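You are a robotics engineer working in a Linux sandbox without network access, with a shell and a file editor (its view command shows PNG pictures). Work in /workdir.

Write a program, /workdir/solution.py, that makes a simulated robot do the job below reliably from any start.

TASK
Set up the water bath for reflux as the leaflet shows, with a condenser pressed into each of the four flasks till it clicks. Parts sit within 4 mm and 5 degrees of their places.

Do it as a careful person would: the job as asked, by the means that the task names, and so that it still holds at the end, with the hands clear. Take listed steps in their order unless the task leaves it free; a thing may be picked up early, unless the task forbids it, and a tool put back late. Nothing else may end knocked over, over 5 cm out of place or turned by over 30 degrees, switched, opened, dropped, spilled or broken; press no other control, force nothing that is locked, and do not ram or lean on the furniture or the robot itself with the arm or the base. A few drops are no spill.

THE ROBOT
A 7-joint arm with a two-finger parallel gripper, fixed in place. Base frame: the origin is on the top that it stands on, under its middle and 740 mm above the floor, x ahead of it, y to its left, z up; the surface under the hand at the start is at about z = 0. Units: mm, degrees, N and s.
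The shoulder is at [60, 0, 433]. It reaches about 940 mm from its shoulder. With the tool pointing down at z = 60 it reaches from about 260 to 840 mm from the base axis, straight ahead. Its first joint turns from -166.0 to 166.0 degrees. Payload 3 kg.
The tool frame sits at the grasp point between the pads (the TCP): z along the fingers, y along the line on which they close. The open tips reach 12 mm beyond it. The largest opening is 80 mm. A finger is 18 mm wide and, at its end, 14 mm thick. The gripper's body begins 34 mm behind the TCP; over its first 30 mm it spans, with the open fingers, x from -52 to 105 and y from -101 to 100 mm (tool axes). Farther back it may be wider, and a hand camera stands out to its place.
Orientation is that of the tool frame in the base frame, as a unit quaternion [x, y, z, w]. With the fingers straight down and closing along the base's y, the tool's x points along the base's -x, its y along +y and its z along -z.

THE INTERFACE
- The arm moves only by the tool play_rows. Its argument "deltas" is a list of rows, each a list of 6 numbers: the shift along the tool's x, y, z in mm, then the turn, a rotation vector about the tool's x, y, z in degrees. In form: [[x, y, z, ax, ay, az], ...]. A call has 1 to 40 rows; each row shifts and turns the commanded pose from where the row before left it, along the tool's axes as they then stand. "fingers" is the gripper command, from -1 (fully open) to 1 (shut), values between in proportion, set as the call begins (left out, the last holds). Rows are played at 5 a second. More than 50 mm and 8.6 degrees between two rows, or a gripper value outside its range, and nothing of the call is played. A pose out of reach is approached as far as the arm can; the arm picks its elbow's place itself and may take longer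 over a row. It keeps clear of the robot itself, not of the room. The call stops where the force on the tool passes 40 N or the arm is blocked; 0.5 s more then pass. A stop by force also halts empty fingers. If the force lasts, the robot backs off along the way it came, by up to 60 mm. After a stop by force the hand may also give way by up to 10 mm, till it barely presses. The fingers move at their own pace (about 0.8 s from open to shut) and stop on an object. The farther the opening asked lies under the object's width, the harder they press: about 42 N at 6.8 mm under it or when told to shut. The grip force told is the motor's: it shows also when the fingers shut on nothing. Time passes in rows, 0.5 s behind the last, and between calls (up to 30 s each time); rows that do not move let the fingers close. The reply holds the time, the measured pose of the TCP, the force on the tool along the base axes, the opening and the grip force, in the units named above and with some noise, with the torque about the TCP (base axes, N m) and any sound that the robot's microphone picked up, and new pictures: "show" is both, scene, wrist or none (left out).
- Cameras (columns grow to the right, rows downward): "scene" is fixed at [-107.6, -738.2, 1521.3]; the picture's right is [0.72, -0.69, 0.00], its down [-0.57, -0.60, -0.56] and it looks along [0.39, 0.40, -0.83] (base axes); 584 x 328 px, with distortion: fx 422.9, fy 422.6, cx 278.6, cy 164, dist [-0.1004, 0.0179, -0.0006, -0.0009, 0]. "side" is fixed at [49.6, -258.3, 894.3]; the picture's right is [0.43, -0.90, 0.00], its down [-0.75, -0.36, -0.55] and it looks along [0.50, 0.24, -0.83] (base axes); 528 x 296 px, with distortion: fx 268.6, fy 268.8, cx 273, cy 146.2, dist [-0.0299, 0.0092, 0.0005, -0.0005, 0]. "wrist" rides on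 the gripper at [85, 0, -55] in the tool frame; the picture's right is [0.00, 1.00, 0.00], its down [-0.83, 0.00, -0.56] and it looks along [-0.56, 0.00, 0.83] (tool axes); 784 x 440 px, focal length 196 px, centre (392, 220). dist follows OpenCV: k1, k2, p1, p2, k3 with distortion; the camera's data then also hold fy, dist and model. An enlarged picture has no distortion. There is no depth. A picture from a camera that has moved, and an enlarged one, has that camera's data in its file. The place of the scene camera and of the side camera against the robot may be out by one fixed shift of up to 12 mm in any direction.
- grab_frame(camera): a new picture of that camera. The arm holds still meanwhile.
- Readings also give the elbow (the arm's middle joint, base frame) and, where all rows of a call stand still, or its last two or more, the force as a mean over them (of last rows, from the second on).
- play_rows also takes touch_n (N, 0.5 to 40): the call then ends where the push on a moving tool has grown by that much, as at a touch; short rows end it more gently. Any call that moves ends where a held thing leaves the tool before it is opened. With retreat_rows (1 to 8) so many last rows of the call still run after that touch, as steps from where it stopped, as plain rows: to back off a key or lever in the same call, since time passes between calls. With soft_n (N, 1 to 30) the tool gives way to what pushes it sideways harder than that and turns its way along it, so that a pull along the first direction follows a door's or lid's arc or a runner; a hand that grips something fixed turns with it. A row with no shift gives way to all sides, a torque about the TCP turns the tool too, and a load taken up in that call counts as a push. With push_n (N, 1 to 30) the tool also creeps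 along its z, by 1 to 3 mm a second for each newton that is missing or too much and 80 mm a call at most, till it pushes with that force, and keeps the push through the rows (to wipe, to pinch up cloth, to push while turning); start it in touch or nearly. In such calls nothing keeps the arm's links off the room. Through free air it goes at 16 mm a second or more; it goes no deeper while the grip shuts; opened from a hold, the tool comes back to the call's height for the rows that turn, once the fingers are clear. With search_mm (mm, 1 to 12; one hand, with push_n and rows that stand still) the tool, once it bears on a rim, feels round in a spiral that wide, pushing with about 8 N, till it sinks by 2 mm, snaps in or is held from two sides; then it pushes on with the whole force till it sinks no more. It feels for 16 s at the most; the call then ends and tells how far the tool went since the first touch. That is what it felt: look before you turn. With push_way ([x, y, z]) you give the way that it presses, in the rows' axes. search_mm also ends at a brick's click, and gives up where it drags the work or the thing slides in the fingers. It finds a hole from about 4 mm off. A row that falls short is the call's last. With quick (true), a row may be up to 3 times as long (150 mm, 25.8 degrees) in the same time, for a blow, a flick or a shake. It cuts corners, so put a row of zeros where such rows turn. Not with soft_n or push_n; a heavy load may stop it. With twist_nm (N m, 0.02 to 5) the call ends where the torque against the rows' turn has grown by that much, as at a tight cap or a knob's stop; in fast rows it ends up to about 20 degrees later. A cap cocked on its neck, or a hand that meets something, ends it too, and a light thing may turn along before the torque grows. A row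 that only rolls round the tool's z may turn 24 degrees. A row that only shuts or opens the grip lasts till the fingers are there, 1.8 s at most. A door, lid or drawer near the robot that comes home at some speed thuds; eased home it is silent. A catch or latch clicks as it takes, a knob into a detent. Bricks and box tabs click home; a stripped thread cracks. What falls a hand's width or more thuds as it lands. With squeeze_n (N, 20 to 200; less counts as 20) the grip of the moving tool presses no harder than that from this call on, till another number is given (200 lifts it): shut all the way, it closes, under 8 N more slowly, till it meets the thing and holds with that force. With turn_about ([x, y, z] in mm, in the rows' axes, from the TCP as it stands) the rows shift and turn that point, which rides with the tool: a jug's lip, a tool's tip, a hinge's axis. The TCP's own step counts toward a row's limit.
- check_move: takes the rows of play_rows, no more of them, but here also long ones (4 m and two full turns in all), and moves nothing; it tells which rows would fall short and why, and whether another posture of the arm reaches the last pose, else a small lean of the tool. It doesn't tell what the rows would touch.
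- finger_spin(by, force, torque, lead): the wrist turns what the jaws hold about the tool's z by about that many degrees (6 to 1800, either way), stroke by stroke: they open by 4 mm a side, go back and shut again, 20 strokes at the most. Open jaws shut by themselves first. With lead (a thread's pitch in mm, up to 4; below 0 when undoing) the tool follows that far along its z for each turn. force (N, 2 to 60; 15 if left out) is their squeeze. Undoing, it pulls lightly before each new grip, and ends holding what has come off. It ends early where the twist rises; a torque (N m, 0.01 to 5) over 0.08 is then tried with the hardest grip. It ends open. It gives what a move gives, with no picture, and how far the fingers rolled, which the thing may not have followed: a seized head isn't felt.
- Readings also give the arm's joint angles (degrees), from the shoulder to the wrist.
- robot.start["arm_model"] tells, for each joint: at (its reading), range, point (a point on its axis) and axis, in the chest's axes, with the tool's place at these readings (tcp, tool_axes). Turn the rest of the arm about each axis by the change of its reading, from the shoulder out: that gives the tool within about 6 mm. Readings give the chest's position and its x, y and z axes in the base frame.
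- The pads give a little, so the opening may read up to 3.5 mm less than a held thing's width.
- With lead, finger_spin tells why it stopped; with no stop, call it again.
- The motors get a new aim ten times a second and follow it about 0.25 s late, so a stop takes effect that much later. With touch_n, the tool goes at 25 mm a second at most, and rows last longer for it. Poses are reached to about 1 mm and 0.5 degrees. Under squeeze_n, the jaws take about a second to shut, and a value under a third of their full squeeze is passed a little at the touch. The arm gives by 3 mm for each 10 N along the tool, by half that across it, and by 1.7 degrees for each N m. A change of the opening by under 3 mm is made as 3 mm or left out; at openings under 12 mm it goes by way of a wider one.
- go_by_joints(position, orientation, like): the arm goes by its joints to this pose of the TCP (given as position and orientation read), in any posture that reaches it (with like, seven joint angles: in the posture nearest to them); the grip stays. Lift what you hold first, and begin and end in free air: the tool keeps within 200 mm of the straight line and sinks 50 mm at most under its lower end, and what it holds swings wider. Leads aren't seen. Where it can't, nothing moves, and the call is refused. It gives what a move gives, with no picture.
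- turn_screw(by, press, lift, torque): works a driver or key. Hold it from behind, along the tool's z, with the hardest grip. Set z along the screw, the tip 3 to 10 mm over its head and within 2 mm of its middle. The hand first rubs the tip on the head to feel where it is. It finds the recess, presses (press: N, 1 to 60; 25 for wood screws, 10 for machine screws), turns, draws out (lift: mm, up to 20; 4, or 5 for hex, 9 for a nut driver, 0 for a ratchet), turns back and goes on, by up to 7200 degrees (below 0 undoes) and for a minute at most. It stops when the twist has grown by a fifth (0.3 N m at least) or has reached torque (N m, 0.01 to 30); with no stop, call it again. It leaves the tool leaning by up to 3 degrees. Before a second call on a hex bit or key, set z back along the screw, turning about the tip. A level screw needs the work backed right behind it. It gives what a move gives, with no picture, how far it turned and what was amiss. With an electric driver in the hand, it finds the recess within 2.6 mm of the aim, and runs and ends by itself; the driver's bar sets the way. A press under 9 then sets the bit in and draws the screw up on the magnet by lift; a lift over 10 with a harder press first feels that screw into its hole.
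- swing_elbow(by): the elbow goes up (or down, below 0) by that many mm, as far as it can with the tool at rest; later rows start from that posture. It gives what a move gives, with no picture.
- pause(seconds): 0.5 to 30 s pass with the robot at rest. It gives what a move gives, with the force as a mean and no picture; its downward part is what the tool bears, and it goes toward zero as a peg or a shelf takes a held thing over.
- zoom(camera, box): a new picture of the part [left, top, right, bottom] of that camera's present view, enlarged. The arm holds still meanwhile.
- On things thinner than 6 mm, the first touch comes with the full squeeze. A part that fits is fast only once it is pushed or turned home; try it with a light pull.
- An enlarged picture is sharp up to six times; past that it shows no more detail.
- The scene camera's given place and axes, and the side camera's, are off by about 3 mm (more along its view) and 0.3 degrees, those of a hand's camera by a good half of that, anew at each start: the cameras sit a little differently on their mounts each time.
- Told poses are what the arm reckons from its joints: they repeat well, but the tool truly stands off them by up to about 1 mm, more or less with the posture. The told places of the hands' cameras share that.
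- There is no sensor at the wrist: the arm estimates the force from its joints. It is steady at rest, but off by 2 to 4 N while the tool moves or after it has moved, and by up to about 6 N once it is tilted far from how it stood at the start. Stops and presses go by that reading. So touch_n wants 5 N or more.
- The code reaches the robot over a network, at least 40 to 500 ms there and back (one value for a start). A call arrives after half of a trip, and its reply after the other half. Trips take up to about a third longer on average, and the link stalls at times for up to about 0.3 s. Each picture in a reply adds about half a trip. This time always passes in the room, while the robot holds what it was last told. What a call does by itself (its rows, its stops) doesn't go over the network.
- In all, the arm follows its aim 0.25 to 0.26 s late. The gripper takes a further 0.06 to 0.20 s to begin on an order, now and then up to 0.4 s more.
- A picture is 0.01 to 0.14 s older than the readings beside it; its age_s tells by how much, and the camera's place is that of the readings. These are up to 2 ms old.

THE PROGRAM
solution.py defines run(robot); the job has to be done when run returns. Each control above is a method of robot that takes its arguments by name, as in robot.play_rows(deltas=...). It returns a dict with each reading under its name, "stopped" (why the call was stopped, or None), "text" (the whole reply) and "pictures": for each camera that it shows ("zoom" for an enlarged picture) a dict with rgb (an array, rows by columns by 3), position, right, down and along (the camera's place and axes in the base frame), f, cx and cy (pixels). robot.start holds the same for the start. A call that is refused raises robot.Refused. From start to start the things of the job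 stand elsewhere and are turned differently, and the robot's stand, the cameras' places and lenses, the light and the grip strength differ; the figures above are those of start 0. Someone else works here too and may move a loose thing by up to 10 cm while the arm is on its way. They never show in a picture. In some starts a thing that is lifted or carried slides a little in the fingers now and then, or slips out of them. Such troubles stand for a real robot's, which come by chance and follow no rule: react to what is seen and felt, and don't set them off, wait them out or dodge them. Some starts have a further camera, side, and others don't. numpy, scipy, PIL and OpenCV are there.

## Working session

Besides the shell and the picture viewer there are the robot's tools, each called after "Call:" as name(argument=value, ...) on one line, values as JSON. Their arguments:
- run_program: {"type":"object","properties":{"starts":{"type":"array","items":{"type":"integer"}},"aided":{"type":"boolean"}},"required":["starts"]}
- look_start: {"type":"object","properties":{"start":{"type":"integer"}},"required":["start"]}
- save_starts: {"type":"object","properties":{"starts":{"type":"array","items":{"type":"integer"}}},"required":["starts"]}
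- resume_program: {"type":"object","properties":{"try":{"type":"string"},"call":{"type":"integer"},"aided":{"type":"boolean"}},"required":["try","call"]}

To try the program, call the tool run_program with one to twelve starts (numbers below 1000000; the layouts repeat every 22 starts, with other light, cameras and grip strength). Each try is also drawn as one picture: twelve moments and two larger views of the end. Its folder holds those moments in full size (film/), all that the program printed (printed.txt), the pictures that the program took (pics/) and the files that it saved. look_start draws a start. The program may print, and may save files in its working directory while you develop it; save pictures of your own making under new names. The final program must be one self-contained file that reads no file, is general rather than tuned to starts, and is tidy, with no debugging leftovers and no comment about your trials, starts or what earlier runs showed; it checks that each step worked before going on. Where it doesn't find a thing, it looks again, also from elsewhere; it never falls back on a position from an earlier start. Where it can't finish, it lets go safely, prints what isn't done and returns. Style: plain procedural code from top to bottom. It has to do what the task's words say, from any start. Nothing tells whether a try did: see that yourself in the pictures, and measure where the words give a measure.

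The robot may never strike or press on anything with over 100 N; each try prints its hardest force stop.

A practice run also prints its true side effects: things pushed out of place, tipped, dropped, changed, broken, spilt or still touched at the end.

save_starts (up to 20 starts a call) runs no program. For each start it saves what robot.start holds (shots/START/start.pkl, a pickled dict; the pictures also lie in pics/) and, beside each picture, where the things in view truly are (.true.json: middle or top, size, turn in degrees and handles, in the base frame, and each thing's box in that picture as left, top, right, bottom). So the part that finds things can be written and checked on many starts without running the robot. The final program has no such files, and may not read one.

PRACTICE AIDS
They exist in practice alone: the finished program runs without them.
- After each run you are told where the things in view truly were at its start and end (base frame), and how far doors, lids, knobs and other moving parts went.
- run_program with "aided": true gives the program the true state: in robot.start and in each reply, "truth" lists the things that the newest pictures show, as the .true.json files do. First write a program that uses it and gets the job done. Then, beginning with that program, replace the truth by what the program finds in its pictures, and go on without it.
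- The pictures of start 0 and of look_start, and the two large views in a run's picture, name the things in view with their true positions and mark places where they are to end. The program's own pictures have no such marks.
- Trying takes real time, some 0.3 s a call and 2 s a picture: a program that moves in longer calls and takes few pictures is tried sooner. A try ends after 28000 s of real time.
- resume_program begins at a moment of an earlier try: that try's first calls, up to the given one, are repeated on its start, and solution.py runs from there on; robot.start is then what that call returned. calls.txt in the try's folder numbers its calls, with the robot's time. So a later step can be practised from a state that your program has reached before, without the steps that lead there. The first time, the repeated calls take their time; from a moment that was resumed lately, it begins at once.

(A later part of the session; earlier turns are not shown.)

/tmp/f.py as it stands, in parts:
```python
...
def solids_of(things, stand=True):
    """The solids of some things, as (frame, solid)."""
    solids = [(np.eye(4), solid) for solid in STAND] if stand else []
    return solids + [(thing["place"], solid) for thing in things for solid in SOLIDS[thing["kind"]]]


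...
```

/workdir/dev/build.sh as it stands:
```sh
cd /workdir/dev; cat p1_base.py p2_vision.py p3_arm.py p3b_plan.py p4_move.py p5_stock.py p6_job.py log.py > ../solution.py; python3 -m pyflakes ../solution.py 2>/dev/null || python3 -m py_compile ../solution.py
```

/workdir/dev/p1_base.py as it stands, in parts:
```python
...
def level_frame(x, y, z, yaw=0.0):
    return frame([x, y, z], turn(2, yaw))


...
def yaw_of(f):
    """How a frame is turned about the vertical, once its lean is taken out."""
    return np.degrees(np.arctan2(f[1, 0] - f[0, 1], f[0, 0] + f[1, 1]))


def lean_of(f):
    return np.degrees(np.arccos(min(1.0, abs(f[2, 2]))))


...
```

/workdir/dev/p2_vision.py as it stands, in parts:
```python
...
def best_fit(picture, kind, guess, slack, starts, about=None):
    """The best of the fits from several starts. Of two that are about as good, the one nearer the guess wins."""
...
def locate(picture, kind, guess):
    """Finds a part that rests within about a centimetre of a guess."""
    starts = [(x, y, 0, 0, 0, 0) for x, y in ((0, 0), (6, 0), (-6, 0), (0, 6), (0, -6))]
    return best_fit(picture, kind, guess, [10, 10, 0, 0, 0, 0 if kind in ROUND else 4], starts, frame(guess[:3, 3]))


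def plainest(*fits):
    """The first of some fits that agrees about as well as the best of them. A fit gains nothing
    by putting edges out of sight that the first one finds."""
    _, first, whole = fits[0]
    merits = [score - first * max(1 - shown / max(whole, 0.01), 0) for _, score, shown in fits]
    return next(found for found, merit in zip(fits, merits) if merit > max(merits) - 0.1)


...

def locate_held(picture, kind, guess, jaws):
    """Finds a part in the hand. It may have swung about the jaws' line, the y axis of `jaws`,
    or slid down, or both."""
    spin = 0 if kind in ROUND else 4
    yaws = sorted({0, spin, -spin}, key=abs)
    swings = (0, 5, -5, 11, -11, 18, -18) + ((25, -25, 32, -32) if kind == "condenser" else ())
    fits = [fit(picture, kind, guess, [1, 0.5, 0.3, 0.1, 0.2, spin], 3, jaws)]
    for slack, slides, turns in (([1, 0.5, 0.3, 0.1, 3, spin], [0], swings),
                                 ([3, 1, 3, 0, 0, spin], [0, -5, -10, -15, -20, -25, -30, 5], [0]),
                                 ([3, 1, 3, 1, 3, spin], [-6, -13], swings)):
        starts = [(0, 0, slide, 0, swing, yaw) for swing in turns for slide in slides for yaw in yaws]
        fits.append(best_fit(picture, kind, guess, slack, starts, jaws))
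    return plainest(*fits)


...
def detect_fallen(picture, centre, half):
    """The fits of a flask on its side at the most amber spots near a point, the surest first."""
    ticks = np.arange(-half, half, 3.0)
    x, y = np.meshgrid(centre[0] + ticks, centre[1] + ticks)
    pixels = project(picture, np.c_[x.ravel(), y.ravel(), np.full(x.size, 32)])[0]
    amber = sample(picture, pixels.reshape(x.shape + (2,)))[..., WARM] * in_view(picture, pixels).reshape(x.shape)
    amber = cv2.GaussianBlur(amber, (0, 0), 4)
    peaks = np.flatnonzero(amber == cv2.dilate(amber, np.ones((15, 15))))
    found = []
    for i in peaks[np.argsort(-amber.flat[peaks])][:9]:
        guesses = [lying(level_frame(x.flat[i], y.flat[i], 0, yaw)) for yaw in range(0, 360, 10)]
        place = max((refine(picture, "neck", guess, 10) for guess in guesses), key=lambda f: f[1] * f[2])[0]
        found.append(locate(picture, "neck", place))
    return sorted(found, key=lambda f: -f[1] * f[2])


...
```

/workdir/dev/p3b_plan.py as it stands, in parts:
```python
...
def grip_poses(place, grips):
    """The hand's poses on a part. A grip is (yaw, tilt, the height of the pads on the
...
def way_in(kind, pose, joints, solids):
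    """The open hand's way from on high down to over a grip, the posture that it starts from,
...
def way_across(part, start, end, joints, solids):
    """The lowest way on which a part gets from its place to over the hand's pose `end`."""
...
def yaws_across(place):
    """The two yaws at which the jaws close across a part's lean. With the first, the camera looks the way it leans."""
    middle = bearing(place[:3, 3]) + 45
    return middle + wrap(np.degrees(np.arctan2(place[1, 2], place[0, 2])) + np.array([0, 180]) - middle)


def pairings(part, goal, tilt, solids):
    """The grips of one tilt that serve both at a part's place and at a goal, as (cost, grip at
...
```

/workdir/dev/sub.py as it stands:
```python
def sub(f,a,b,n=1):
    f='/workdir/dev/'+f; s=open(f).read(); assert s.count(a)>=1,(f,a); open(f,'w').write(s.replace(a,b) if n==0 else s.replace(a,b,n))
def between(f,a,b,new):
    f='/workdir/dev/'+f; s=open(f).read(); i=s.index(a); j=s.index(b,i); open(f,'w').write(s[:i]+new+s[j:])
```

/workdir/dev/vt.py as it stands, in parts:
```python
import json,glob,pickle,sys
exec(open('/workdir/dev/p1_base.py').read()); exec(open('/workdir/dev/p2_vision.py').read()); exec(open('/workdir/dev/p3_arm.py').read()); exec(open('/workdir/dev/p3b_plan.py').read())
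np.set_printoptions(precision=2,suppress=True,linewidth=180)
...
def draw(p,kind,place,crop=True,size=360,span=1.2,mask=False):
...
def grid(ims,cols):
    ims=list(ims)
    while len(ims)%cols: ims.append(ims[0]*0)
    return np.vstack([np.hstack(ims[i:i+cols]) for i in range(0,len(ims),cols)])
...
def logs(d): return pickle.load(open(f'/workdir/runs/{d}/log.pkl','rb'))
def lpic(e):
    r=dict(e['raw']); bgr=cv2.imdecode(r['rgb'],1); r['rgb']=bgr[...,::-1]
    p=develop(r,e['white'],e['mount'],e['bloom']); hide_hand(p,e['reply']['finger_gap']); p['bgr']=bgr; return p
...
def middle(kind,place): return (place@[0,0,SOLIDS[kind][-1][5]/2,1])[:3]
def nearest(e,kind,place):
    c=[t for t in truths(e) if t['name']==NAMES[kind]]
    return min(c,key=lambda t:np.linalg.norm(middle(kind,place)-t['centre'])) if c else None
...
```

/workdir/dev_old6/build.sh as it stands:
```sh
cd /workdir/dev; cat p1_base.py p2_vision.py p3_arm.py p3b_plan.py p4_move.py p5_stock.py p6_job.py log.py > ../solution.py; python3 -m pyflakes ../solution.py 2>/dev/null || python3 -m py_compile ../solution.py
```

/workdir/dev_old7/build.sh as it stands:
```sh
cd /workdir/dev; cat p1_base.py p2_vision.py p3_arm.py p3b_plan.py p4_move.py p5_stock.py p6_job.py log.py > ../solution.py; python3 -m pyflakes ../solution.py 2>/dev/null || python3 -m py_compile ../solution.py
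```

Call:
run_program(starts=[24,25,26,28,30,38,39], aided=true)

```text
start 24: the program ran to its end; ended at 259 s after 114 calls; force stops 0; side effects: none; picture: runs/052_start24/film.png
truly, at the start (base frame, mm): flask rack middle [308.0, 192.0, 36.0], turned 0.0 degrees; bath cover middle [267.0, -39.0, 18.0], turned 6.0 degrees; reflux flask middle [695.0, 24.0, 55.0], turned -179.0 degrees; cover ring middle [447.0, -115.0, 12.0], turned -178.0 degrees; reflux flask middle [782.0, 34.0, 55.0], turned 166.0 degrees; cover ring middle [565.0, -99.0, 12.0], turned -177.0 degrees; reflux flask middle [928.0, 15.0, 55.0], turned -177.0 degrees; cover ring middle [676.0, -85.0, 12.0], turned -160.0 degrees; reflux flask middle [923.0, -109.0, 55.0], turned 168.0 degrees; cover ring middle [813.0, -104.0, 12.0], turned -164.0 degrees; bath thermometer middle [886.0, 230.0, 101.0], turned -161.0 degrees; air condenser middle [692.0, 162.0, 124.0], turned -161.0 degrees; air condenser middle [739.0, 179.0, 124.0], turned -161.0 degrees; air condenser middle [787.0, 195.0, 124.0], turned -161.0 degrees; air condenser middle [834.0, 212.0, 124.0], turned -161.0 degrees; leaflet middle [475.0, 415.0, 133.0], turned -2.0 degrees
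truly, at the end (base frame, mm): flask rack middle [319.0, 191.0, 88.0], turned -5.0 degrees; bath cover middle [267.0, -39.0, 18.0], turned 6.0 degrees; reflux flask middle [695.0, 24.0, 55.0], turned -179.0 degrees; cover ring middle [447.0, -115.0, 12.0], turned -178.0 degrees; reflux flask middle [782.0, 34.0, 55.0], turned 166.0 degrees; cover ring middle [565.0, -99.0, 12.0], turned -177.0 degrees; reflux flask middle [928.0, 15.0, 55.0], turned -177.0 degrees; cover ring middle [676.0, -85.0, 12.0], turned -160.0 degrees; reflux flask middle [923.0, -109.0, 55.0], turned 168.0 degrees; cover ring middle [813.0, -104.0, 12.0], turned -164.0 degrees; bath thermometer middle [886.0, 230.0, 101.0], turned -161.0 degrees; air condenser middle [692.0, 162.0, 124.0], turned -161.0 degrees; air condenser middle [739.0, 179.0, 124.0], turned -161.0 degrees; air condenser middle [787.0, 195.0, 124.0], turned -161.0 degrees; air condenser middle [834.0, 212.0, 124.0], turned -161.0 degrees; leaflet middle [475.0, 415.0, 133.0], turned -2.0 degrees
 62  124s TROUBLE text=it has slipped out
 66  129s TROUBLE text=none was found
102  234s TROUBLE text=it is out of reach
105  240s TROUBLE text=it is out of reach
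108  247s TROUBLE text=it is out of reach
111  252s TROUBLE text=it is out of reach
114  258s TROUBLE text=it is out of reach
Stopped: a rack is not in place: it is out of reach. Not in place: 1 x rack, 4 x flask, 1 x cover

start 25: the program ran to its end; ended at 515 s after 251 calls; force stops 0; side effects: none; picture: runs/052_start25/film.png
truly, at the start (base frame, mm): flask rack middle [257.0, 181.0, 36.0], turned -8.0 degrees; bath cover middle [259.0, -41.0, 18.0], turned -3.0 degrees; reflux flask middle [691.0, 66.0, 55.0], turned -155.0 degrees; cover ring middle [439.0, -84.0, 12.0], turned 156.0 degrees; reflux flask middle [795.0, 18.0, 55.0], turned -164.0 degrees; cover ring middle [562.0, -108.0, 12.0], turned -165.0 degrees; reflux flask middle [887.0, 39.0, 55.0], turned -179.0 degrees; cover ring middle [676.0, -67.0, 12.0], turned -169.0 degrees; reflux flask middle [921.0, -84.0, 55.0], turned -165.0 degrees; cover ring middle [804.0, -107.0, 12.0], turned -177.0 degrees; bath thermometer middle [932.0, 166.0, 101.0], turned 177.0 degrees; air condenser middle [727.0, 176.0, 124.0], turned 177.0 degrees; air condenser middle [777.0, 174.0, 124.0], turned 177.0 degrees; air condenser middle [827.0, 171.0, 124.0], turned 177.0 degrees; air condenser middle [877.0, 169.0, 124.0], turned 177.0 degrees; leaflet middle [456.0, 398.0, 133.0], turned -1.0 degrees
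truly, at the end (base frame, mm): flask rack middle [510.0, 80.0, 62.0], turned 0.0 degrees; bath cover middle [512.0, 80.0, 117.0], turned 0.0 degrees; reflux flask middle [555.0, 125.0, 85.0], turned -118.0 degrees; cover ring middle [439.0, -84.0, 12.0], turned 156.0 degrees; reflux flask middle [554.0, 37.0, 85.0], turned 168.0 degrees; cover ring middle [562.0, -108.0, 12.0], turned -165.0 degrees; reflux flask middle [466.0, 125.0, 85.0], turned 45.0 degrees; cover ring middle [676.0, -67.0, 12.0], turned -169.0 degrees; reflux flask middle [466.0, 38.0, 85.0], turned -70.0 degrees; cover ring middle [804.0, -107.0, 12.0], turned -177.0 degrees; bath thermometer middle [932.0, 166.0, 101.0], turned 177.0 degrees; air condenser middle [727.0, 176.0, 124.0], turned 177.0 degrees; air condenser middle [777.0, 174.0, 124.0], turned 177.0 degrees; air condenser middle [827.0, 171.0, 124.0], turned 177.0 degrees; air condenser middle [877.0, 169.0, 124.0], turned 177.0 degrees; leaflet middle [456.0, 398.0, 133.0], turned -1.0 degrees
 52  102s TROUBLE text=it has slipped out
 56  110s TROUBLE text=none was found

start 26: the program ran to its end; ended at 469 s after 248 calls; force stops 0; side effects: none; picture: runs/052_start26/film.png
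truly, at the start (base frame, mm): flask rack middle [308.0, -34.0, 36.0], turned 1.0 degrees; bath cover middle [216.0, -252.0, 18.0], turned -3.0 degrees; reflux flask middle [676.0, -177.0, 55.0], turned 170.0 degrees; cover ring middle [436.0, -296.0, 12.0], turned 155.0 degrees; reflux flask middle [783.0, -164.0, 55.0], turned -169.0 degrees; cover ring middle [571.0, -271.0, 12.0], turned -176.0 degrees; reflux flask middle [900.0, -184.0, 55.0], turned -177.0 degrees; cover ring middle [681.0, -311.0, 12.0], turned -173.0 degrees; reflux flask middle [892.0, -295.0, 55.0], turned -159.0 degrees; cover ring middle [793.0, -309.0, 12.0], turned 176.0 degrees; bath thermometer middle [900.0, -43.0, 101.0], turned -175.0 degrees; air condenser middle [696.0, -61.0, 124.0], turned -175.0 degrees; air condenser middle [746.0, -57.0, 124.0], turned -175.0 degrees; air condenser middle [795.0, -53.0, 124.0], turned -175.0 degrees; air condenser middle [845.0, -48.0, 124.0], turned -175.0 degrees; leaflet middle [471.0, 174.0, 133.0], turned 0.0 degrees
truly, at the end (base frame, mm): flask rack middle [509.0, -120.0, 62.0], turned 0.0 degrees; bath cover middle [511.0, -120.0, 117.0], turned 0.0 degrees; reflux flask middle [555.0, -162.0, 85.0], turned -162.0 degrees; cover ring middle [436.0, -296.0, 12.0], turned 155.0 degrees; reflux flask middle [553.0, -74.0, 85.0], turned -165.0 degrees; cover ring middle [571.0, -271.0, 12.0], turned -176.0 degrees; reflux flask middle [467.0, -163.0, 85.0], turned -138.0 degrees; cover ring middle [681.0, -311.0, 12.0], turned -173.0 degrees; reflux flask middle [466.0, -75.0, 85.0], turned -36.0 degrees; cover ring middle [793.0, -309.0, 12.0], turned 176.0 degrees; bath thermometer middle [900.0, -43.0, 101.0], turned -175.0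 degrees; air condenser middle [696.0, -61.0, 124.0], turned -175.0 degrees; air condenser middle [746.0, -57.0, 124.0], turned -175.0 degrees; air condenser middle [795.0, -53.0, 124.0], turned -175.0 degrees; air condenser middle [845.0, -48.0, 124.0], turned -175.0 degrees; leaflet middle [471.0, 174.0, 133.0], turned 0.0 degrees
186  340s TROUBLE text=it has slipped out
190  345s TROUBLE text=none was found

start 28: the program ran to its end; ended at 497 s after 259 calls; force stops 0; side effects: none; picture: runs/052_start28/film.png
truly, at the start (base frame, mm): flask rack middle [290.0, 184.0, 36.0], turned -4.0 degrees; bath cover middle [270.0, -43.0, 18.0], turned -8.0 degrees; reflux flask middle [667.0, 62.0, 55.0], turned 168.0 degrees; cover ring middle [448.0, -93.0, 12.0], turned -179.0 degrees; reflux flask middle [774.0, 76.0, 55.0], turned -163.0 degrees; cover ring middle [552.0, -84.0, 12.0], turned -166.0 degrees; reflux flask middle [918.0, 123.0, 55.0], turned 156.0 degrees; cover ring middle [681.0, -50.0, 12.0], turned -169.0 degrees; reflux flask middle [937.0, -11.0, 55.0], turned -168.0 degrees; cover ring middle [826.0, -53.0, 12.0], turned 145.0 degrees; bath thermometer middle [787.0, 214.0, 101.0], turned 175.0 degrees; air condenser middle [583.0, 232.0, 124.0], turned 175.0 degrees; air condenser middle [632.0, 228.0, 124.0], turned 175.0 degrees; air condenser middle [682.0, 223.0, 124.0], turned 175.0 degrees; air condenser middle [732.0, 219.0, 124.0], turned 175.0 degrees; condenser holder middle [687.0, 223.0, 31.0], turned -5.0 degrees
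truly, at the end (base frame, mm): flask rack middle [510.0, 81.0, 62.0], turned 0.0 degrees; bath cover middle [509.0, 81.0, 117.0], turned 0.0 degrees; reflux flask middle [554.0, 126.0, 85.0], turned -139.0 degrees; cover ring middle [448.0, -93.0, 12.0], turned -179.0 degrees; reflux flask middle [553.0, 37.0, 85.0], turned -165.0 degrees; cover ring middle [552.0, -84.0, 12.0], turned -166.0 degrees; reflux flask middle [465.0, 124.0, 85.0], turned -69.0 degrees; cover ring middle [681.0, -50.0, 12.0], turned -169.0 degrees; reflux flask middle [467.0, 38.0, 85.0], turned -79.0 degrees; cover ring middle [826.0, -53.0, 12.0], turned 145.0 degrees; bath thermometer middle [787.0, 214.0, 101.0], turned 175.0 degrees; air condenser middle [583.0, 232.0, 124.0], turned 175.0 degrees; air condenser middle [632.0, 228.0, 124.0], turned 175.0 degrees; air condenser middle [682.0, 223.0, 124.0], turned 175.0 degrees; air condenser middle [732.0, 219.0, 124.0], turned 175.0 degrees; condenser holder middle [687.0, 223.0, 31.0], turned -5.0 degrees
198  364s TROUBLE text=it has slipped out
202  369s TROUBLE text=none was found

start 30: the program ran to its end; ended at 441 s after 244 calls; force stops 0; side effects: none; picture: runs/052_start30/film.png
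truly, at the start (base frame, mm): flask rack middle [248.0, 195.0, 36.0], turned -2.0 degrees; bath cover middle [281.0, -10.0, 18.0], turned 0.0 degrees; reflux flask middle [670.0, 134.0, 55.0], turned 164.0 degrees; cover ring middle [451.0, -87.0, 12.0], turned -170.0 degrees; reflux flask middle [780.0, 106.0, 55.0], turned 166.0 degrees; cover ring middle [560.0, -73.0, 12.0], turned 175.0 degrees; reflux flask middle [903.0, 76.0, 55.0], turned -174.0 degrees; cover ring middle [671.0, -124.0, 12.0], turned -180.0 degrees; reflux flask middle [933.0, -12.0, 55.0], turned 177.0 degrees; cover ring middle [705.0, -18.0, 12.0], turned 180.0 degrees; bath thermometer middle [816.0, 244.0, 101.0], turned -178.0 degrees; air condenser middle [612.0, 236.0, 124.0], turned -178.0 degrees; air condenser middle [662.0, 238.0, 124.0], turned -178.0 degrees; air condenser middle [711.0, 240.0, 124.0], turned -178.0 degrees; air condenser middle [761.0, 242.0, 124.0], turned -178.0 degrees
truly, at the end (base frame, mm): flask rack middle [510.0, 79.0, 62.0], turned 0.0 degrees; bath cover middle [328.0, 19.0, 71.0], turned 6.0 degrees; reflux flask middle [555.0, 125.0, 85.0], turned 165.0 degrees; cover ring middle [451.0, -87.0, 12.0], turned -170.0 degrees; reflux flask middle [553.0, 36.0, 85.0], turned 161.0 degrees; cover ring middle [560.0, -73.0, 12.0], turned 175.0 degrees; reflux flask middle [466.0, 123.0, 85.0], turned -12.0 degrees; cover ring middle [671.0, -124.0, 12.0], turned -180.0 degrees; reflux flask middle [465.0, 36.0, 85.0], turned -94.0 degrees; cover ring middle [705.0, -18.0, 12.0], turned 180.0 degrees; bath thermometer middle [816.0, 244.0, 101.0], turned -178.0 degrees; air condenser middle [612.0, 236.0, 124.0], turned -178.0 degrees; air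 condenser middle [662.0, 238.0, 124.0], turned -178.0 degrees; air condenser middle [711.0, 240.0, 124.0], turned -178.0 degrees; air condenser middle [761.0, 242.0, 124.0], turned -178.0 degrees
195  340s TROUBLE text=it has slipped out
199  347s TROUBLE text=none was found
232  423s TROUBLE text=it is out of reach
235  427s TROUBLE text=it is out of reach
238  432s TROUBLE text=it is out of reach
241  437s TROUBLE text=it is out of reach
244  441s TROUBLE text=it is out of reach
Stopped: a cover is not in place: it is out of reach. Not in place: 1 x cover

start 38: the program ran to its end; ended at 2480 s after 637 calls; force stops 0; side effects: none; picture: runs/052_start38/film.png
truly, at the start (base frame, mm): flask rack middle [252.0, 198.0, 36.0], turned 3.0 degrees; bath cover middle [238.0, -28.0, 18.0], turned -4.0 degrees; reflux flask middle [664.0, 55.0, 55.0], turned -179.0 degrees; cover ring middle [414.0, -90.0, 12.0], turned -174.0 degrees; reflux flask middle [792.0, 35.0, 55.0], turned 159.0 degrees; cover ring middle [567.0, -101.0, 12.0], turned 169.0 degrees; reflux flask middle [921.0, 6.0, 55.0], turned 157.0 degrees; cover ring middle [674.0, -102.0, 12.0], turned 171.0 degrees; reflux flask middle [915.0, -95.0, 55.0], turned 166.0 degrees; cover ring middle [788.0, -89.0, 12.0], turned -168.0 degrees; bath thermometer middle [862.0, 154.0, 101.0], turned 170.0 degrees; air condenser middle [660.0, 189.0, 124.0], turned 170.0 degrees; air condenser middle [709.0, 181.0, 124.0], turned 170.0 degrees; air condenser middle [758.0, 172.0, 124.0], turned 170.0 degrees; air condenser middle [808.0, 164.0, 124.0], turned 170.0 degrees; condenser holder middle [763.0, 171.0, 31.0], turned -10.0 degrees
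truly, at the end (base frame, mm): flask rack middle [509.0, 79.0, 62.0], turned 0.0 degrees; bath cover middle [238.0, -28.0, 18.0], turned -4.0 degrees; reflux flask middle [554.0, 124.0, 85.0], turned -125.0 degrees; cover ring middle [414.0, -90.0, 12.0], turned -174.0 degrees; reflux flask middle [552.0, 35.0, 85.0], turned 175.0 degrees; cover ring middle [567.0, -101.0, 12.0], turned 169.0 degrees; reflux flask middle [465.0, 125.0, 85.0], turned -120.0 degrees; cover ring middle [674.0, -102.0, 12.0], turned 171.0 degrees; reflux flask middle [919.0, -196.0, 17.0], turned -170.0 degrees; cover ring middle [788.0, -89.0, 12.0], turned -168.0 degrees; bath thermometer middle [862.0, 154.0, 101.0], turned 170.0 degrees; air condenser middle [660.0, 189.0, 124.0], turned 170.0 degrees; air condenser middle [709.0, 181.0, 124.0], turned 170.0 degrees; air condenser middle [758.0, 172.0, 124.0], turned 170.0 degrees; air condenser middle [808.0, 164.0, 124.0], turned 170.0 degrees; leaflet middle [413.0, 407.0, 133.0], turned -1.0 degrees
126  216s TROUBLE text=it has slipped out
223  563s TROUBLE text=none was found
292  862s TROUBLE text=none was found
361 1171s TROUBLE text=none was found
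430 1475s TROUBLE text=none was found
499 1775s TROUBLE text=none was found
568 2122s TROUBLE text=none was found
637 2480s TROUBLE text=none was found
Stopped: a flask is not in place: none was found. Not in place: 1 x flask, 1 x cover

start 39: the program ran to its end; ended at 593 s after 295 calls; force stops 0; side effects: none; picture: runs/052_start39/film.png
truly, at the start (base frame, mm): flask rack middle [426.0, -741.0, 36.0], turned 135.0 degrees; bath cover middle [563.0, -546.0, 18.0], turned 134.0 degrees; reflux flask middle [204.0, -328.0, 55.0], turned -25.0 degrees; cover ring middle [438.0, -398.0, 12.0], turned -45.0 degrees; reflux flask middle [97.0, -306.0, 55.0], turned -41.0 degrees; cover ring middle [372.0, -308.0, 12.0], turned -54.0 degrees; reflux flask middle [55.0, -226.0, 55.0], turned -48.0 degrees; cover ring middle [292.0, -236.0, 12.0], turned -49.0 degrees; reflux flask middle [223.0, -175.0, 55.0], turned -21.0 degrees; cover ring middle [190.0, -241.0, 12.0], turned -81.0 degrees; bath thermometer middle [-67.0, -292.0, 101.0], turned -55.0 degrees; air condenser middle [50.0, -460.0, 124.0], turned -55.0 degrees; air condenser middle [22.0, -419.0, 124.0], turned -55.0 degrees; air condenser middle [-7.0, -378.0, 124.0], turned -55.0 degrees; air condenser middle [-35.0, -337.0, 124.0], turned -55.0 degrees
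truly, at the end (base frame, mm): flask rack middle [290.0, -475.0, 62.0], turned 135.0 degrees; bath cover middle [288.0, -474.0, 117.0], turned 135.0 degrees; reflux flask middle [289.0, -536.0, 85.0], turned -69.0 degrees; cover ring middle [438.0, -398.0, 12.0], turned -45.0 degrees; reflux flask middle [352.0, -474.0, 85.0], turned -31.0 degrees; cover ring middle [372.0, -308.0, 12.0], turned -54.0 degrees; reflux flask middle [289.0, -412.0, 85.0], turned -131.0 degrees; cover ring middle [292.0, -236.0, 12.0], turned -49.0 degrees; reflux flask middle [226.0, -476.0, 85.0], turned -56.0 degrees; cover ring middle [190.0, -241.0, 12.0], turned -81.0 degrees; bath thermometer middle [-67.0, -292.0, 101.0], turned -55.0 degrees; air condenser middle [50.0, -460.0, 124.0], turned -55.0 degrees; air condenser middle [22.0, -419.0, 124.0], turned -55.0 degrees; air condenser middle [-7.0, -378.0, 124.0], turned -55.0 degrees; air condenser middle [-35.0, -337.0, 124.0], turned -55.0 degrees; leaflet middle [118.0, -763.0, 133.0], turned 137.0 degrees
186  341s TROUBLE text=it has slipped out
190  345s TROUBLE text=none was found
270  546s TROUBLE text=it does not sit in its place
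```

```bash
cd /workdir; sed -n '/^1[12][0-9] /,$p' runs/052_start38/log.txt | cut -c1-220 | head -70
```

```text
113  196s stock ho1 ra0 co1 fl2 ri4
113  196s plan grip=[9.0, 27.0, 89.0, 5.0] want=[-11.0, 49.0, 7.0, 58.0, 3.0, 46.0, -19.0]
117  204s hover flask true[915, -95, 55] tilt0 err[0.5, 0.4, 0.0] lean 0.0 moved[0.6, 0.3, 0.0] score=0.95
120  210s grip flask true[915, -95, 55] tilt0 err[0.4, 0.5, 0.0] lean 0.1 gap 28.3 F[-1.0, 1.0, -2.0] lag[-1.0, -0.3, 0.3]
   stop: 123 play_rows stopped in row 5: the held thing left the tool; the commanded pose is now the measured one
124  214s TROUBLE flask true[921, 6, 55] tilt0 err[-5.5, -100.6, 0.0] gap 0.0 F[-2.0, 1.0, -1.0] lag[0.0, 0.0, 0.0] text=stopped in row 5: the held thing left the tool; the commanded pose is now the measured one
126  216s TROUBLE text=it has slipped out
130  221s stock ho1 ra0 co1 fl1 ri4
130  221s plan grip=[9.0, 27.0, 89.0, 5.0] want=[-3.0, 49.0, 4.0, 59.0, 2.0, 45.0, -11.0]
134  229s hover flask true[921, 6, 55] tilt0 err[0.5, 0.5, 0.0] lean 0.0 moved[0.3, -0.2, 0.0] score=0.92
137  234s grip flask true[921, 6, 55] tilt0 err[0.7, -0.0, 0.1] lean 0.1 gap 27.7 F[-2.0, 2.0, -0.0] lag[-0.8, -0.8, 0.1]
141  239s hand flask true[921, 7, 227] tilt0 err[0.1, 0.1, -0.8] lean 0.0 moved[-0.5, 0.2, -0.2] score=0.86
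144  245s hand flask true[466, 124, 190] tilt0 err[0.3, -0.5, -0.8] lean 0.4 moved[0.4, -0.0, 0.1] score=0.84
145  245s sight rack true[509, 79, 62] tilt0 err[-0.3, 1.8, -0.0] yawerr -0.6 lean 0.0 moved[-0.2, 1.0, -0.0] score=0.88 shown=0.47
146  249s entry flask lean 0.4 togoal[0.0, 1.2, 18.3] gap 27.7 F[1.0, 2.0, -1.0] lag[-0.5, 0.1, 0.6]
150  253s down flask true[466, 124, 85] tilt0 err[-0.1, 0.3, -0.2] lean 0.1 togoal[0.2, -0.8, -0.2] gap 27.7 F[0.0, 2.0, 0.0] lag[0.0, 0.0, 0.0] text=TOUCH sway=0.0
153  256s after flask true[465, 125, 85] tilt0 err[0.2, -0.3, -0.0] lean 0.0 moved[-0.8, 0.5, 0.0] togoal[-1.2, 0.2, 0.0] score=0.9
157  265s stock ho1 ra0 co1 fl0 ri4
160  272s stock ho1 ra0 co1 fl0 ri4
163  277s stock ho1 ra0 co1 fl0 ri4
166  282s stock ho1 ra0 co1 fl0 ri4
169  287s stock ho1 ra0 co1 fl0 ri4
172  293s stock ho1 ra0 co1 fl0 ri4
175  299s stock ho1 ra0 co1 fl0 ri4
178  306s stock ho1 ra0 co1 fl0 ri4
181  313s stock ho1 ra0 co1 fl0 ri4
184  320s stock ho1 ra0 co1 fl0 ri4
184  320s fallen [920.2, -136.1, 32.0] 175.65 score=0.47 shown=1.0
184  320s fallen [813.4, -226.5, 32.0] -93.31 score=0.26 shown=1.0
184  320s fallen [1182.3, -189.5, 32.0] 89.28 score=0.2 shown=1.0
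184  320s fallen [781.4, 146.0, 32.0] -105.06 score=0.47 shown=0.43
184  320s fallen [1110.0, -192.7, 32.0] 87.36 score=0.19 shown=1.0
184  320s fallen [736.1, -251.2, 32.0] 0.33 score=0.19 shown=0.93
184  320s fallen [871.3, 192.4, 32.0] -167.09 score=0.26 shown=0.6
184  320s fallen [674.3, 168.7, 32.0] -107.53 score=0.29 shown=0.5
184  320s fallen [887.7, 249.3, 32.0] -41.98 score=0.15 shown=0.94
187  340s stock ho1 ra0 co1 fl0 ri4
187  340s fallen [917.3, -138.7, 32.0] 177.65 score=0.44 shown=1.0
187  340s fallen [1157.6, -202.7, 32.0] 83.24 score=0.24 shown=0.85
187  340s fallen [876.5, 124.1, 32.0] 82.51 score=0.3 shown=0.57
187  340s fallen [1146.6, -258.0, 32.0] -8.62 score=0.26 shown=0.6
187  340s fallen [1040.3, -281.8, 32.0] -0.01 score=0.15 shown=1.0
187  340s fallen [882.9, -344.6, 32.0] -20.19 score=0.03 shown=1.0
187  340s fallen [1113.0, -329.0, 32.0] 146.43 score=0.02 shown=1.0
187  340s fallen [801.2, -339.8, 32.0] -122.14 score=0.0 shown=1.0
187  340s fallen [768.1, -325.5, 32.0] 159.24 score=0.0 shown=1.0
190  360s stock ho1 ra0 co1 fl0 ri4
190  360s fallen [922.0, -135.3, 32.0] 173.32 score=0.46 shown=1.0
190  360s fallen [1020.6, -202.1, 32.0] 74.41 score=0.35 shown=1.0
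190  360s fallen [969.1, 278.3, 32.0] 66.89 score=0.42 shown=0.6
190  360s fallen [813.4, -202.9, 32.0] -101.74 score=0.24 shown=1.0
190  360s fallen [867.1, 152.0, 32.0] -32.32 score=0.37 shown=0.51
190  360s fallen [558.3, 201.3, 32.0] 78.13 score=0.44 shown=0.37
190  360s fallen [774.1, -106.5, 32.0] -47.51 score=0.14 shown=0.99
190  360s fallen [543.5, 119.4, 32.0] -78.85 score=0.12 shown=0.51
190  360s fallen [549.7, 66.1, 32.0] -141.73 score=0.24 shown=0.21
193  378s stock ho1 ra0 co1 fl0 ri4
193  378s fallen [598.7, 281.9, 32.0] 37.29 score=0.47 shown=1.0
193  378s fallen [494.9, 285.2, 32.0] 1.47 score=0.4 shown=1.0
193  378s fallen [907.0, -135.8, 32.0] -178.00 score=0.36 shown=1.0
193  378s fallen [446.9, 198.8, 32.0] -20.59 score=0.22 shown=0.7
193  378s fallen [552.9, 129.7, 32.0] -68.62 score=0.61 shown=0.25
193  378s fallen [516.4, 60.8, 32.0] -91.65 score=0.63 shown=0.23
193  378s fallen [521.6, 186.3, 32.0] -65.96 score=0.56 shown=0.26
193  378s fallen [894.4, 185.2, 32.0] 154.98 score=0.19 shown=0.58
193  378s fallen [462.7, 114.8, 32.0] 0.00 score=0.0 shown=0.0
196  395s stock ho1 ra0 co1 fl0 ri4
196  395s fallen [501.4, 339.2, 32.0] 101.39 score=0.46 shown=0.94
196  395s fallen [203.3, 332.8, 32.0] -92.51 score=0.46 shown=0.92
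196  395s fallen [267.5, 378.0, 32.0] -103.02 score=0.37 shown=0.91
```

View /workdir/runs/052_start38/film.png

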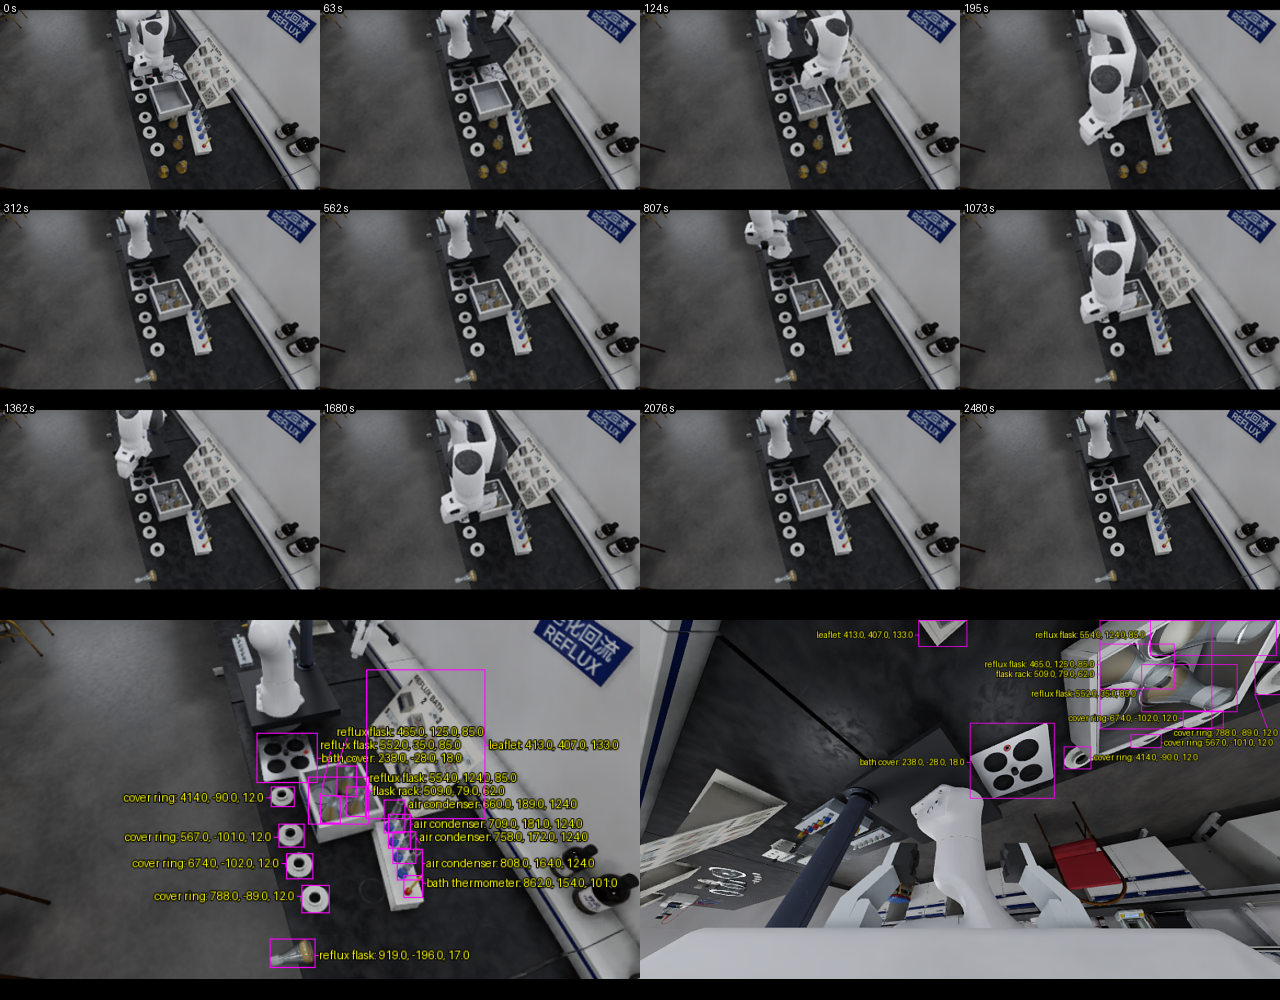

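```bash
cd /workdir; export OMP_NUM_THREADS=1; cat dev/state.py; python3 - <<'E'
import sys; sys.path.insert(0,'dev')
from sub import *
sub('p2_vision.py','''        found.append(locate(picture, "neck", place))
''','''        found.append(locate_fallen(picture, place))
''')
sub('p2_vision.py','''def locate_held(''','''def locate_fallen(picture, guess):
    """Finds a flask that lies near a guess. Its neck dips lower where it sticks out over the bench's edge."""
    starts = [(x, y, 0, -8, 0, 0) for x, y in ((0, 0), (6, 0), (-6, 0), (0, 6), (0, -6))]
    about = level_frame(*guess[:3, 3], yaw_of(guess))
    return plainest(locate(picture, "neck", guess),
                    best_fit(picture, "neck", guess, [10, 10, 1, 3, 0, 4], starts, about))


def locate_held(''')
E
cat > dev/t9.py <<'E'
exec(open('/workdir/dev/vt.py').read())
L=logs('052_start38'); ims=[]
for e in L:
    if e['label']=='stock' and e['n'] in (184,187,190,193):
        p=lpic(e); p['solids']=solids_of([t for t in e['things'] if t['kind']!='leaflet'])
        f=detect_fallen(p,e['centre'],240)
        t=nearest(e,'neck',f[0][0])
        print(e['n'],t,[(middle('neck',a).round(),round(180-lean_of(a)),round(yaw_of(a)),round(float(b),2),round(float(c),2)) for a,b,c in f[:3]])
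        ims.append(draw(p,'neck',f[0][0],size=330))
cv2.imwrite('/workdir/v/a.png',grid(ims,4))
E
python3 dev/t9.py
cat > dev/t10.py <<'E'
exec(open('/workdir/dev/vt.py').read())
for s in (24,30):
    L=logs(f'052_start{s}')
    e=[e for e in L if e['label']=='TROUBLE'][-1]
    things=e['things']; part=[t for t in things if 'home' in t and not t['done']][-1]
    k=part['kind']; pl=part['place']; home=part['home']; solids=solids_of([t for t in things if t is not part])
    print(s,k,pl[:3,3],lean_of(pl),yaws_across(pl),[ (round(x['score'],2),x['n']) for x in L if x['label']=='dropped'],[x['label'] for x in L[-14:]])
    for tilt in (0, 7, 14, 19, 23, 27, 30, 33, 37, 41, 46, 51, 56):
        for cost,g,eg,j in pairings(part,home,tilt,solids):
            start,end=grip_poses(pl,[g])[0],grip_poses(home,[eg])[0]
            down,top,jj=way_in(k,start,j,solids)
            print(round(cost),g,eg,j.round(),'in',bool(down),'across',bool(way_across(part,start,end,j if jj is None else jj,solids)))
E
python3 dev/t10.py
```

```text
exec(open('/workdir/dev/vt.py').read())
# state.py run n : embeds the job's state at log entry n into solution.py
e=[e for e in logs(sys.argv[1]) if e['n']==int(sys.argv[2])][-1]
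job={k:e[k] for k in ('tool','aim','pose','mount','bloom','white','things','n')}
job['bath']=job['things'][0]['place']
lens=develop(raw(glob.glob('/workdir/runs/*_start'+sys.argv[1].split('start')[1]+'/pics/000_wrist.png')[0]),job['white']); del lens['layers'],lens['hidden']; job['lens']=lens
if len(sys.argv)>3: exec(sys.argv[3])
s=open('/workdir/solution.py').read().replace('STATE = None','STATE = %r'%pickle.dumps(job).hex()); open('/workdir/solution.py','w').write(s)
184 {'name': 'reflux flask', 'centre': [919.0, -196.0, 17.0], 'size': [64.0, 64.0, 110.0], 'yaw': -170.0, 'tilt': 108, 'foot_top_z': [-42.0, 76.0]} [(array([ 919., -196.,   14.]), 108, 177, 0.63, 0.95), (array([ 868., -230.,   23.]), 99, -93, 0.26, 1.0), (array([1128., -189.,   23.]), 99, 89, 0.2, 1.0)]
187 {'name': 'reflux flask', 'centre': [919.0, -196.0, 17.0], 'size': [64.0, 64.0, 110.0], 'yaw': -170.0, 'tilt': 108, 'foot_top_z': [-42.0, 76.0]} [(array([ 919., -196.,   15.]), 107, 177, 0.58, 0.98), (array([1104., -196.,   23.]), 99, 83, 0.24, 0.85), (array([823., 131.,  23.]), 99, 83, 0.3, 0.57)]
190 {'name': 'reflux flask', 'centre': [919.0, -196.0, 17.0], 'size': [64.0, 64.0, 110.0], 'yaw': -170.0, 'tilt': 108, 'foot_top_z': [-42.0, 76.0]} [(array([ 919., -196.,   14.]), 108, 177, 0.7, 0.93), (array([ 968., -188.,   23.]), 99, 74, 0.35, 1.0), (array([919., 300.,  23.]), 99, 67, 0.42, 0.6)]
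193 {'name': 'reflux flask', 'centre': [554.0, 124.0, 85.0], 'size': [64.0, 64.0, 110.0], 'yaw': -125.0, 'tilt': 0, 'foot_top_z': [30.0, 140.0]} [(array([566., 325.,  23.]), 99, 37, 0.47, 1.0), (array([494., 339.,  23.]), 99, 1, 0.4, 1.0), (array([ 909., -190.,   23.]), 99, -178, 0.36, 1.0)]
24 rack [341.69 189.28  60.5 ] 39.084634279232525 [175.  -5.] [(np.float64(0.35), 96), (np.float64(0.72), 99)] ['stock', 'stock', 'dropped', 'dropped', 'stock', 'TROUBLE', 'stock', 'TROUBLE', 'stock', 'TROUBLE', 'stock', 'TROUBLE', 'stock', 'TROUBLE']
59 [-5.  0. 66.  0.] [ -0.24 -39.08  66.     0.  ] [ 39.  17.   0. 168.  -0.  -5.  44.] in False across True
105 [-5. -7. 66.  0.] [ -0.24 -46.08  66.     0.  ] [ 29.  16.  11. 165.  22.   5.  23.] in False across True
76 [-5.  7. 60.  0.] [ -0.24 -32.08  60.     0.  ] [ 56.  21. -12. 169.   4. -14.  46.] in False across True
70 [-5.  7. 66.  0.] [ -0.24 -32.08  66.     0.  ] [ 58.  20. -14. 170.   3. -14.  47.] in False across True
91 [-5. 14. 60.  0.] [ -0.24 -25.08  60.     0.  ] [ 81.  28. -34. 170. -10. -22.  65.] in False across True
96 [-5. 14. 66.  0.] [ -0.24 -25.08  66.     0.  ] [ 89.  30. -45. 170. -25. -23.  78.] in False across False
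177 [175. -19.  60.   5.] [179.76  20.08  60.     5.  ] [101.  39. -51. 170. -27. -29. -92.] in False across False
156 [175. -19.  66.   0.] [179.76  20.08  66.     0.  ] [102.  39. -54. 170. -30. -29. -89.] in False across False
162 [175. -19.  66.   5.] [179.76  20.08  66.     5.  ] [104.  40. -55. 171. -31. -29. -87.] in False across False
122 [-5. 19. 60.  0.] [ -0.24 -20.08  60.     0.  ] [ 93.  34. -42. 171. -12. -27.  74.] in False across False
149 [-5. 19. 60.  5.] [ -0.24 -20.08  60.     5.  ] [101.  39. -51. 170. -27. -29.  88.] in False across False
125 [-5. 19. 66.  0.] [ -0.24 -20.08  66.     0.  ] [103.  40. -55. 170. -32. -29.  93.] in False across False
136 [-5. 19. 66.  5.] [ -0.24 -20.08  66.     5.  ] [104.  40. -55. 171. -31. -29.  93.] in False across False
30 cover [337.93  19.9   56.01] 35.533369710406035 [185.65   5.65] [(np.float64(0.94), 229)] ['stock', 'stock', 'stock', 'dropped', 'stock', 'TROUBLE', 'stock', 'TROUBLE', 'stock', 'TROUBLE', 'stock', 'TROUBLE', 'stock', 'TROUBLE']
83 [185.65   0.    26.     0.  ] [179.52  35.53  26.     0.  ] [  16.   28.  -17.  170.  -26.  -19. -161.] in False across False
82 [185.65   0.    30.     0.  ] [179.52  35.53  30.     0.  ] [  18.   28.  -20.  170.  -29.  -19. -158.] in False across False
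81 [ 5.65  0.   26.    0.  ] [ -0.48 -35.53  26.     0.  ] [ -8.  28.  17. 170.  26. -19. -23.] in False across False
80 [ 5.65  0.   30.    0.  ] [ -0.48 -35.53  30.     0.  ] [-10.  28.  20. 170.  29. -19. -25.] in False across False
141 [ 5.65 -7.   26.    0.  ] [ -0.48 -42.53  26.     0.  ] [  5.  24.  -1. 169.  -1.  -5.  -1.] in False across True
84 [ 5.65 -7.   30.    0.  ] [ -0.48 -42.53  30.     0.  ] [  5.  23.  -1. 169.  -1.  -5.  -1.] in False across False
```

View /workdir/v/a.png

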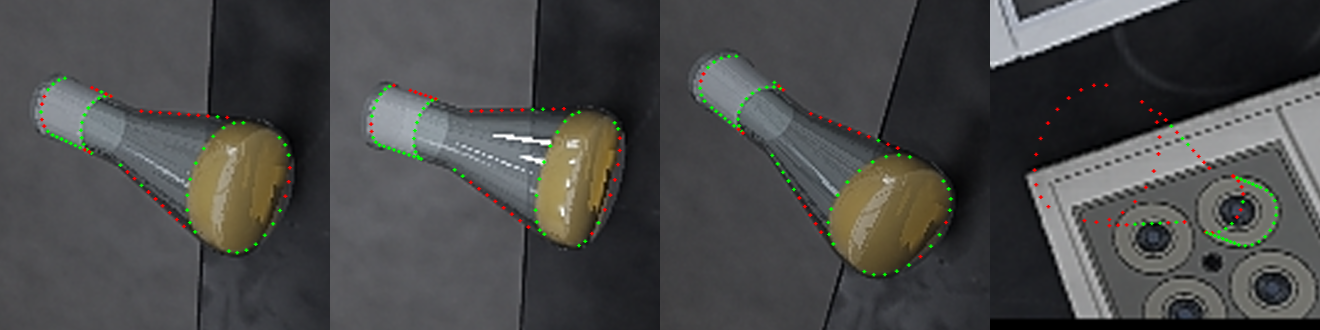

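```bash
cd /workdir; export OMP_NUM_THREADS=1; sh dev/build.sh; echo "STEPS = STEPS[:2]" >> solution.py; python3 dev/state.py 052_start38 157 "job['spots']=[np.array([252.,198,0]),np.array([664.,55,0]),np.array([792.,35,0]),np.array([915.,-95,0]),np.array([921.,6,0])]"; sed -n 155,159p runs/052_start38/calls.txt
```

```text
155 264.3 s go_by_joints
156 265.4 s pause
157 265.5 s zoom
158 270.5 s go_by_joints
159 271.6 s pause
```

Call:
resume_program(try="052_start38", call=157, aided=true)

```text
start 38: the program ran to its end; ended at 1030 s after 265 calls; force stops 0; side effects: none; picture: runs/053_start38/film.png
truly, at the start (base frame, mm): flask rack middle [252.0, 198.0, 36.0], turned 3.0 degrees; bath cover middle [238.0, -28.0, 18.0], turned -4.0 degrees; reflux flask middle [664.0, 55.0, 55.0], turned -179.0 degrees; cover ring middle [414.0, -90.0, 12.0], turned -174.0 degrees; reflux flask middle [792.0, 35.0, 55.0], turned 159.0 degrees; cover ring middle [567.0, -101.0, 12.0], turned 169.0 degrees; reflux flask middle [921.0, 6.0, 55.0], turned 157.0 degrees; cover ring middle [674.0, -102.0, 12.0], turned 171.0 degrees; reflux flask middle [915.0, -95.0, 55.0], turned 166.0 degrees; cover ring middle [788.0, -89.0, 12.0], turned -168.0 degrees; bath thermometer middle [862.0, 154.0, 101.0], turned 170.0 degrees; air condenser middle [660.0, 189.0, 124.0], turned 170.0 degrees; air condenser middle [709.0, 181.0, 124.0], turned 170.0 degrees; air condenser middle [758.0, 172.0, 124.0], turned 170.0 degrees; air condenser middle [808.0, 164.0, 124.0], turned 170.0 degrees; condenser holder middle [763.0, 171.0, 31.0], turned -10.0 degrees
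truly, at the end (base frame, mm): flask rack middle [509.0, 79.0, 62.0], turned 0.0 degrees; bath cover middle [238.0, -28.0, 18.0], turned -4.0 degrees; reflux flask middle [554.0, 124.0, 85.0], turned -125.0 degrees; cover ring middle [414.0, -90.0, 12.0], turned -174.0 degrees; reflux flask middle [552.0, 35.0, 85.0], turned 175.0 degrees; cover ring middle [567.0, -101.0, 12.0], turned 169.0 degrees; reflux flask middle [465.0, 125.0, 85.0], turned -120.0 degrees; cover ring middle [674.0, -102.0, 12.0], turned 171.0 degrees; reflux flask middle [466.0, 37.0, 85.0], turned -99.0 degrees; cover ring middle [788.0, -89.0, 12.0], turned -168.0 degrees; bath thermometer middle [862.0, 155.0, 101.0], turned 170.0 degrees; air condenser middle [660.0, 189.0, 124.0], turned -178.0 degrees; air condenser middle [709.0, 181.0, 124.0], turned 170.0 degrees; air condenser middle [758.0, 173.0, 124.0], turned 170.0 degrees; air condenser middle [808.0, 164.0, 124.0], turned 170.0 degrees
340  841s TROUBLE text=it is not where it was
```

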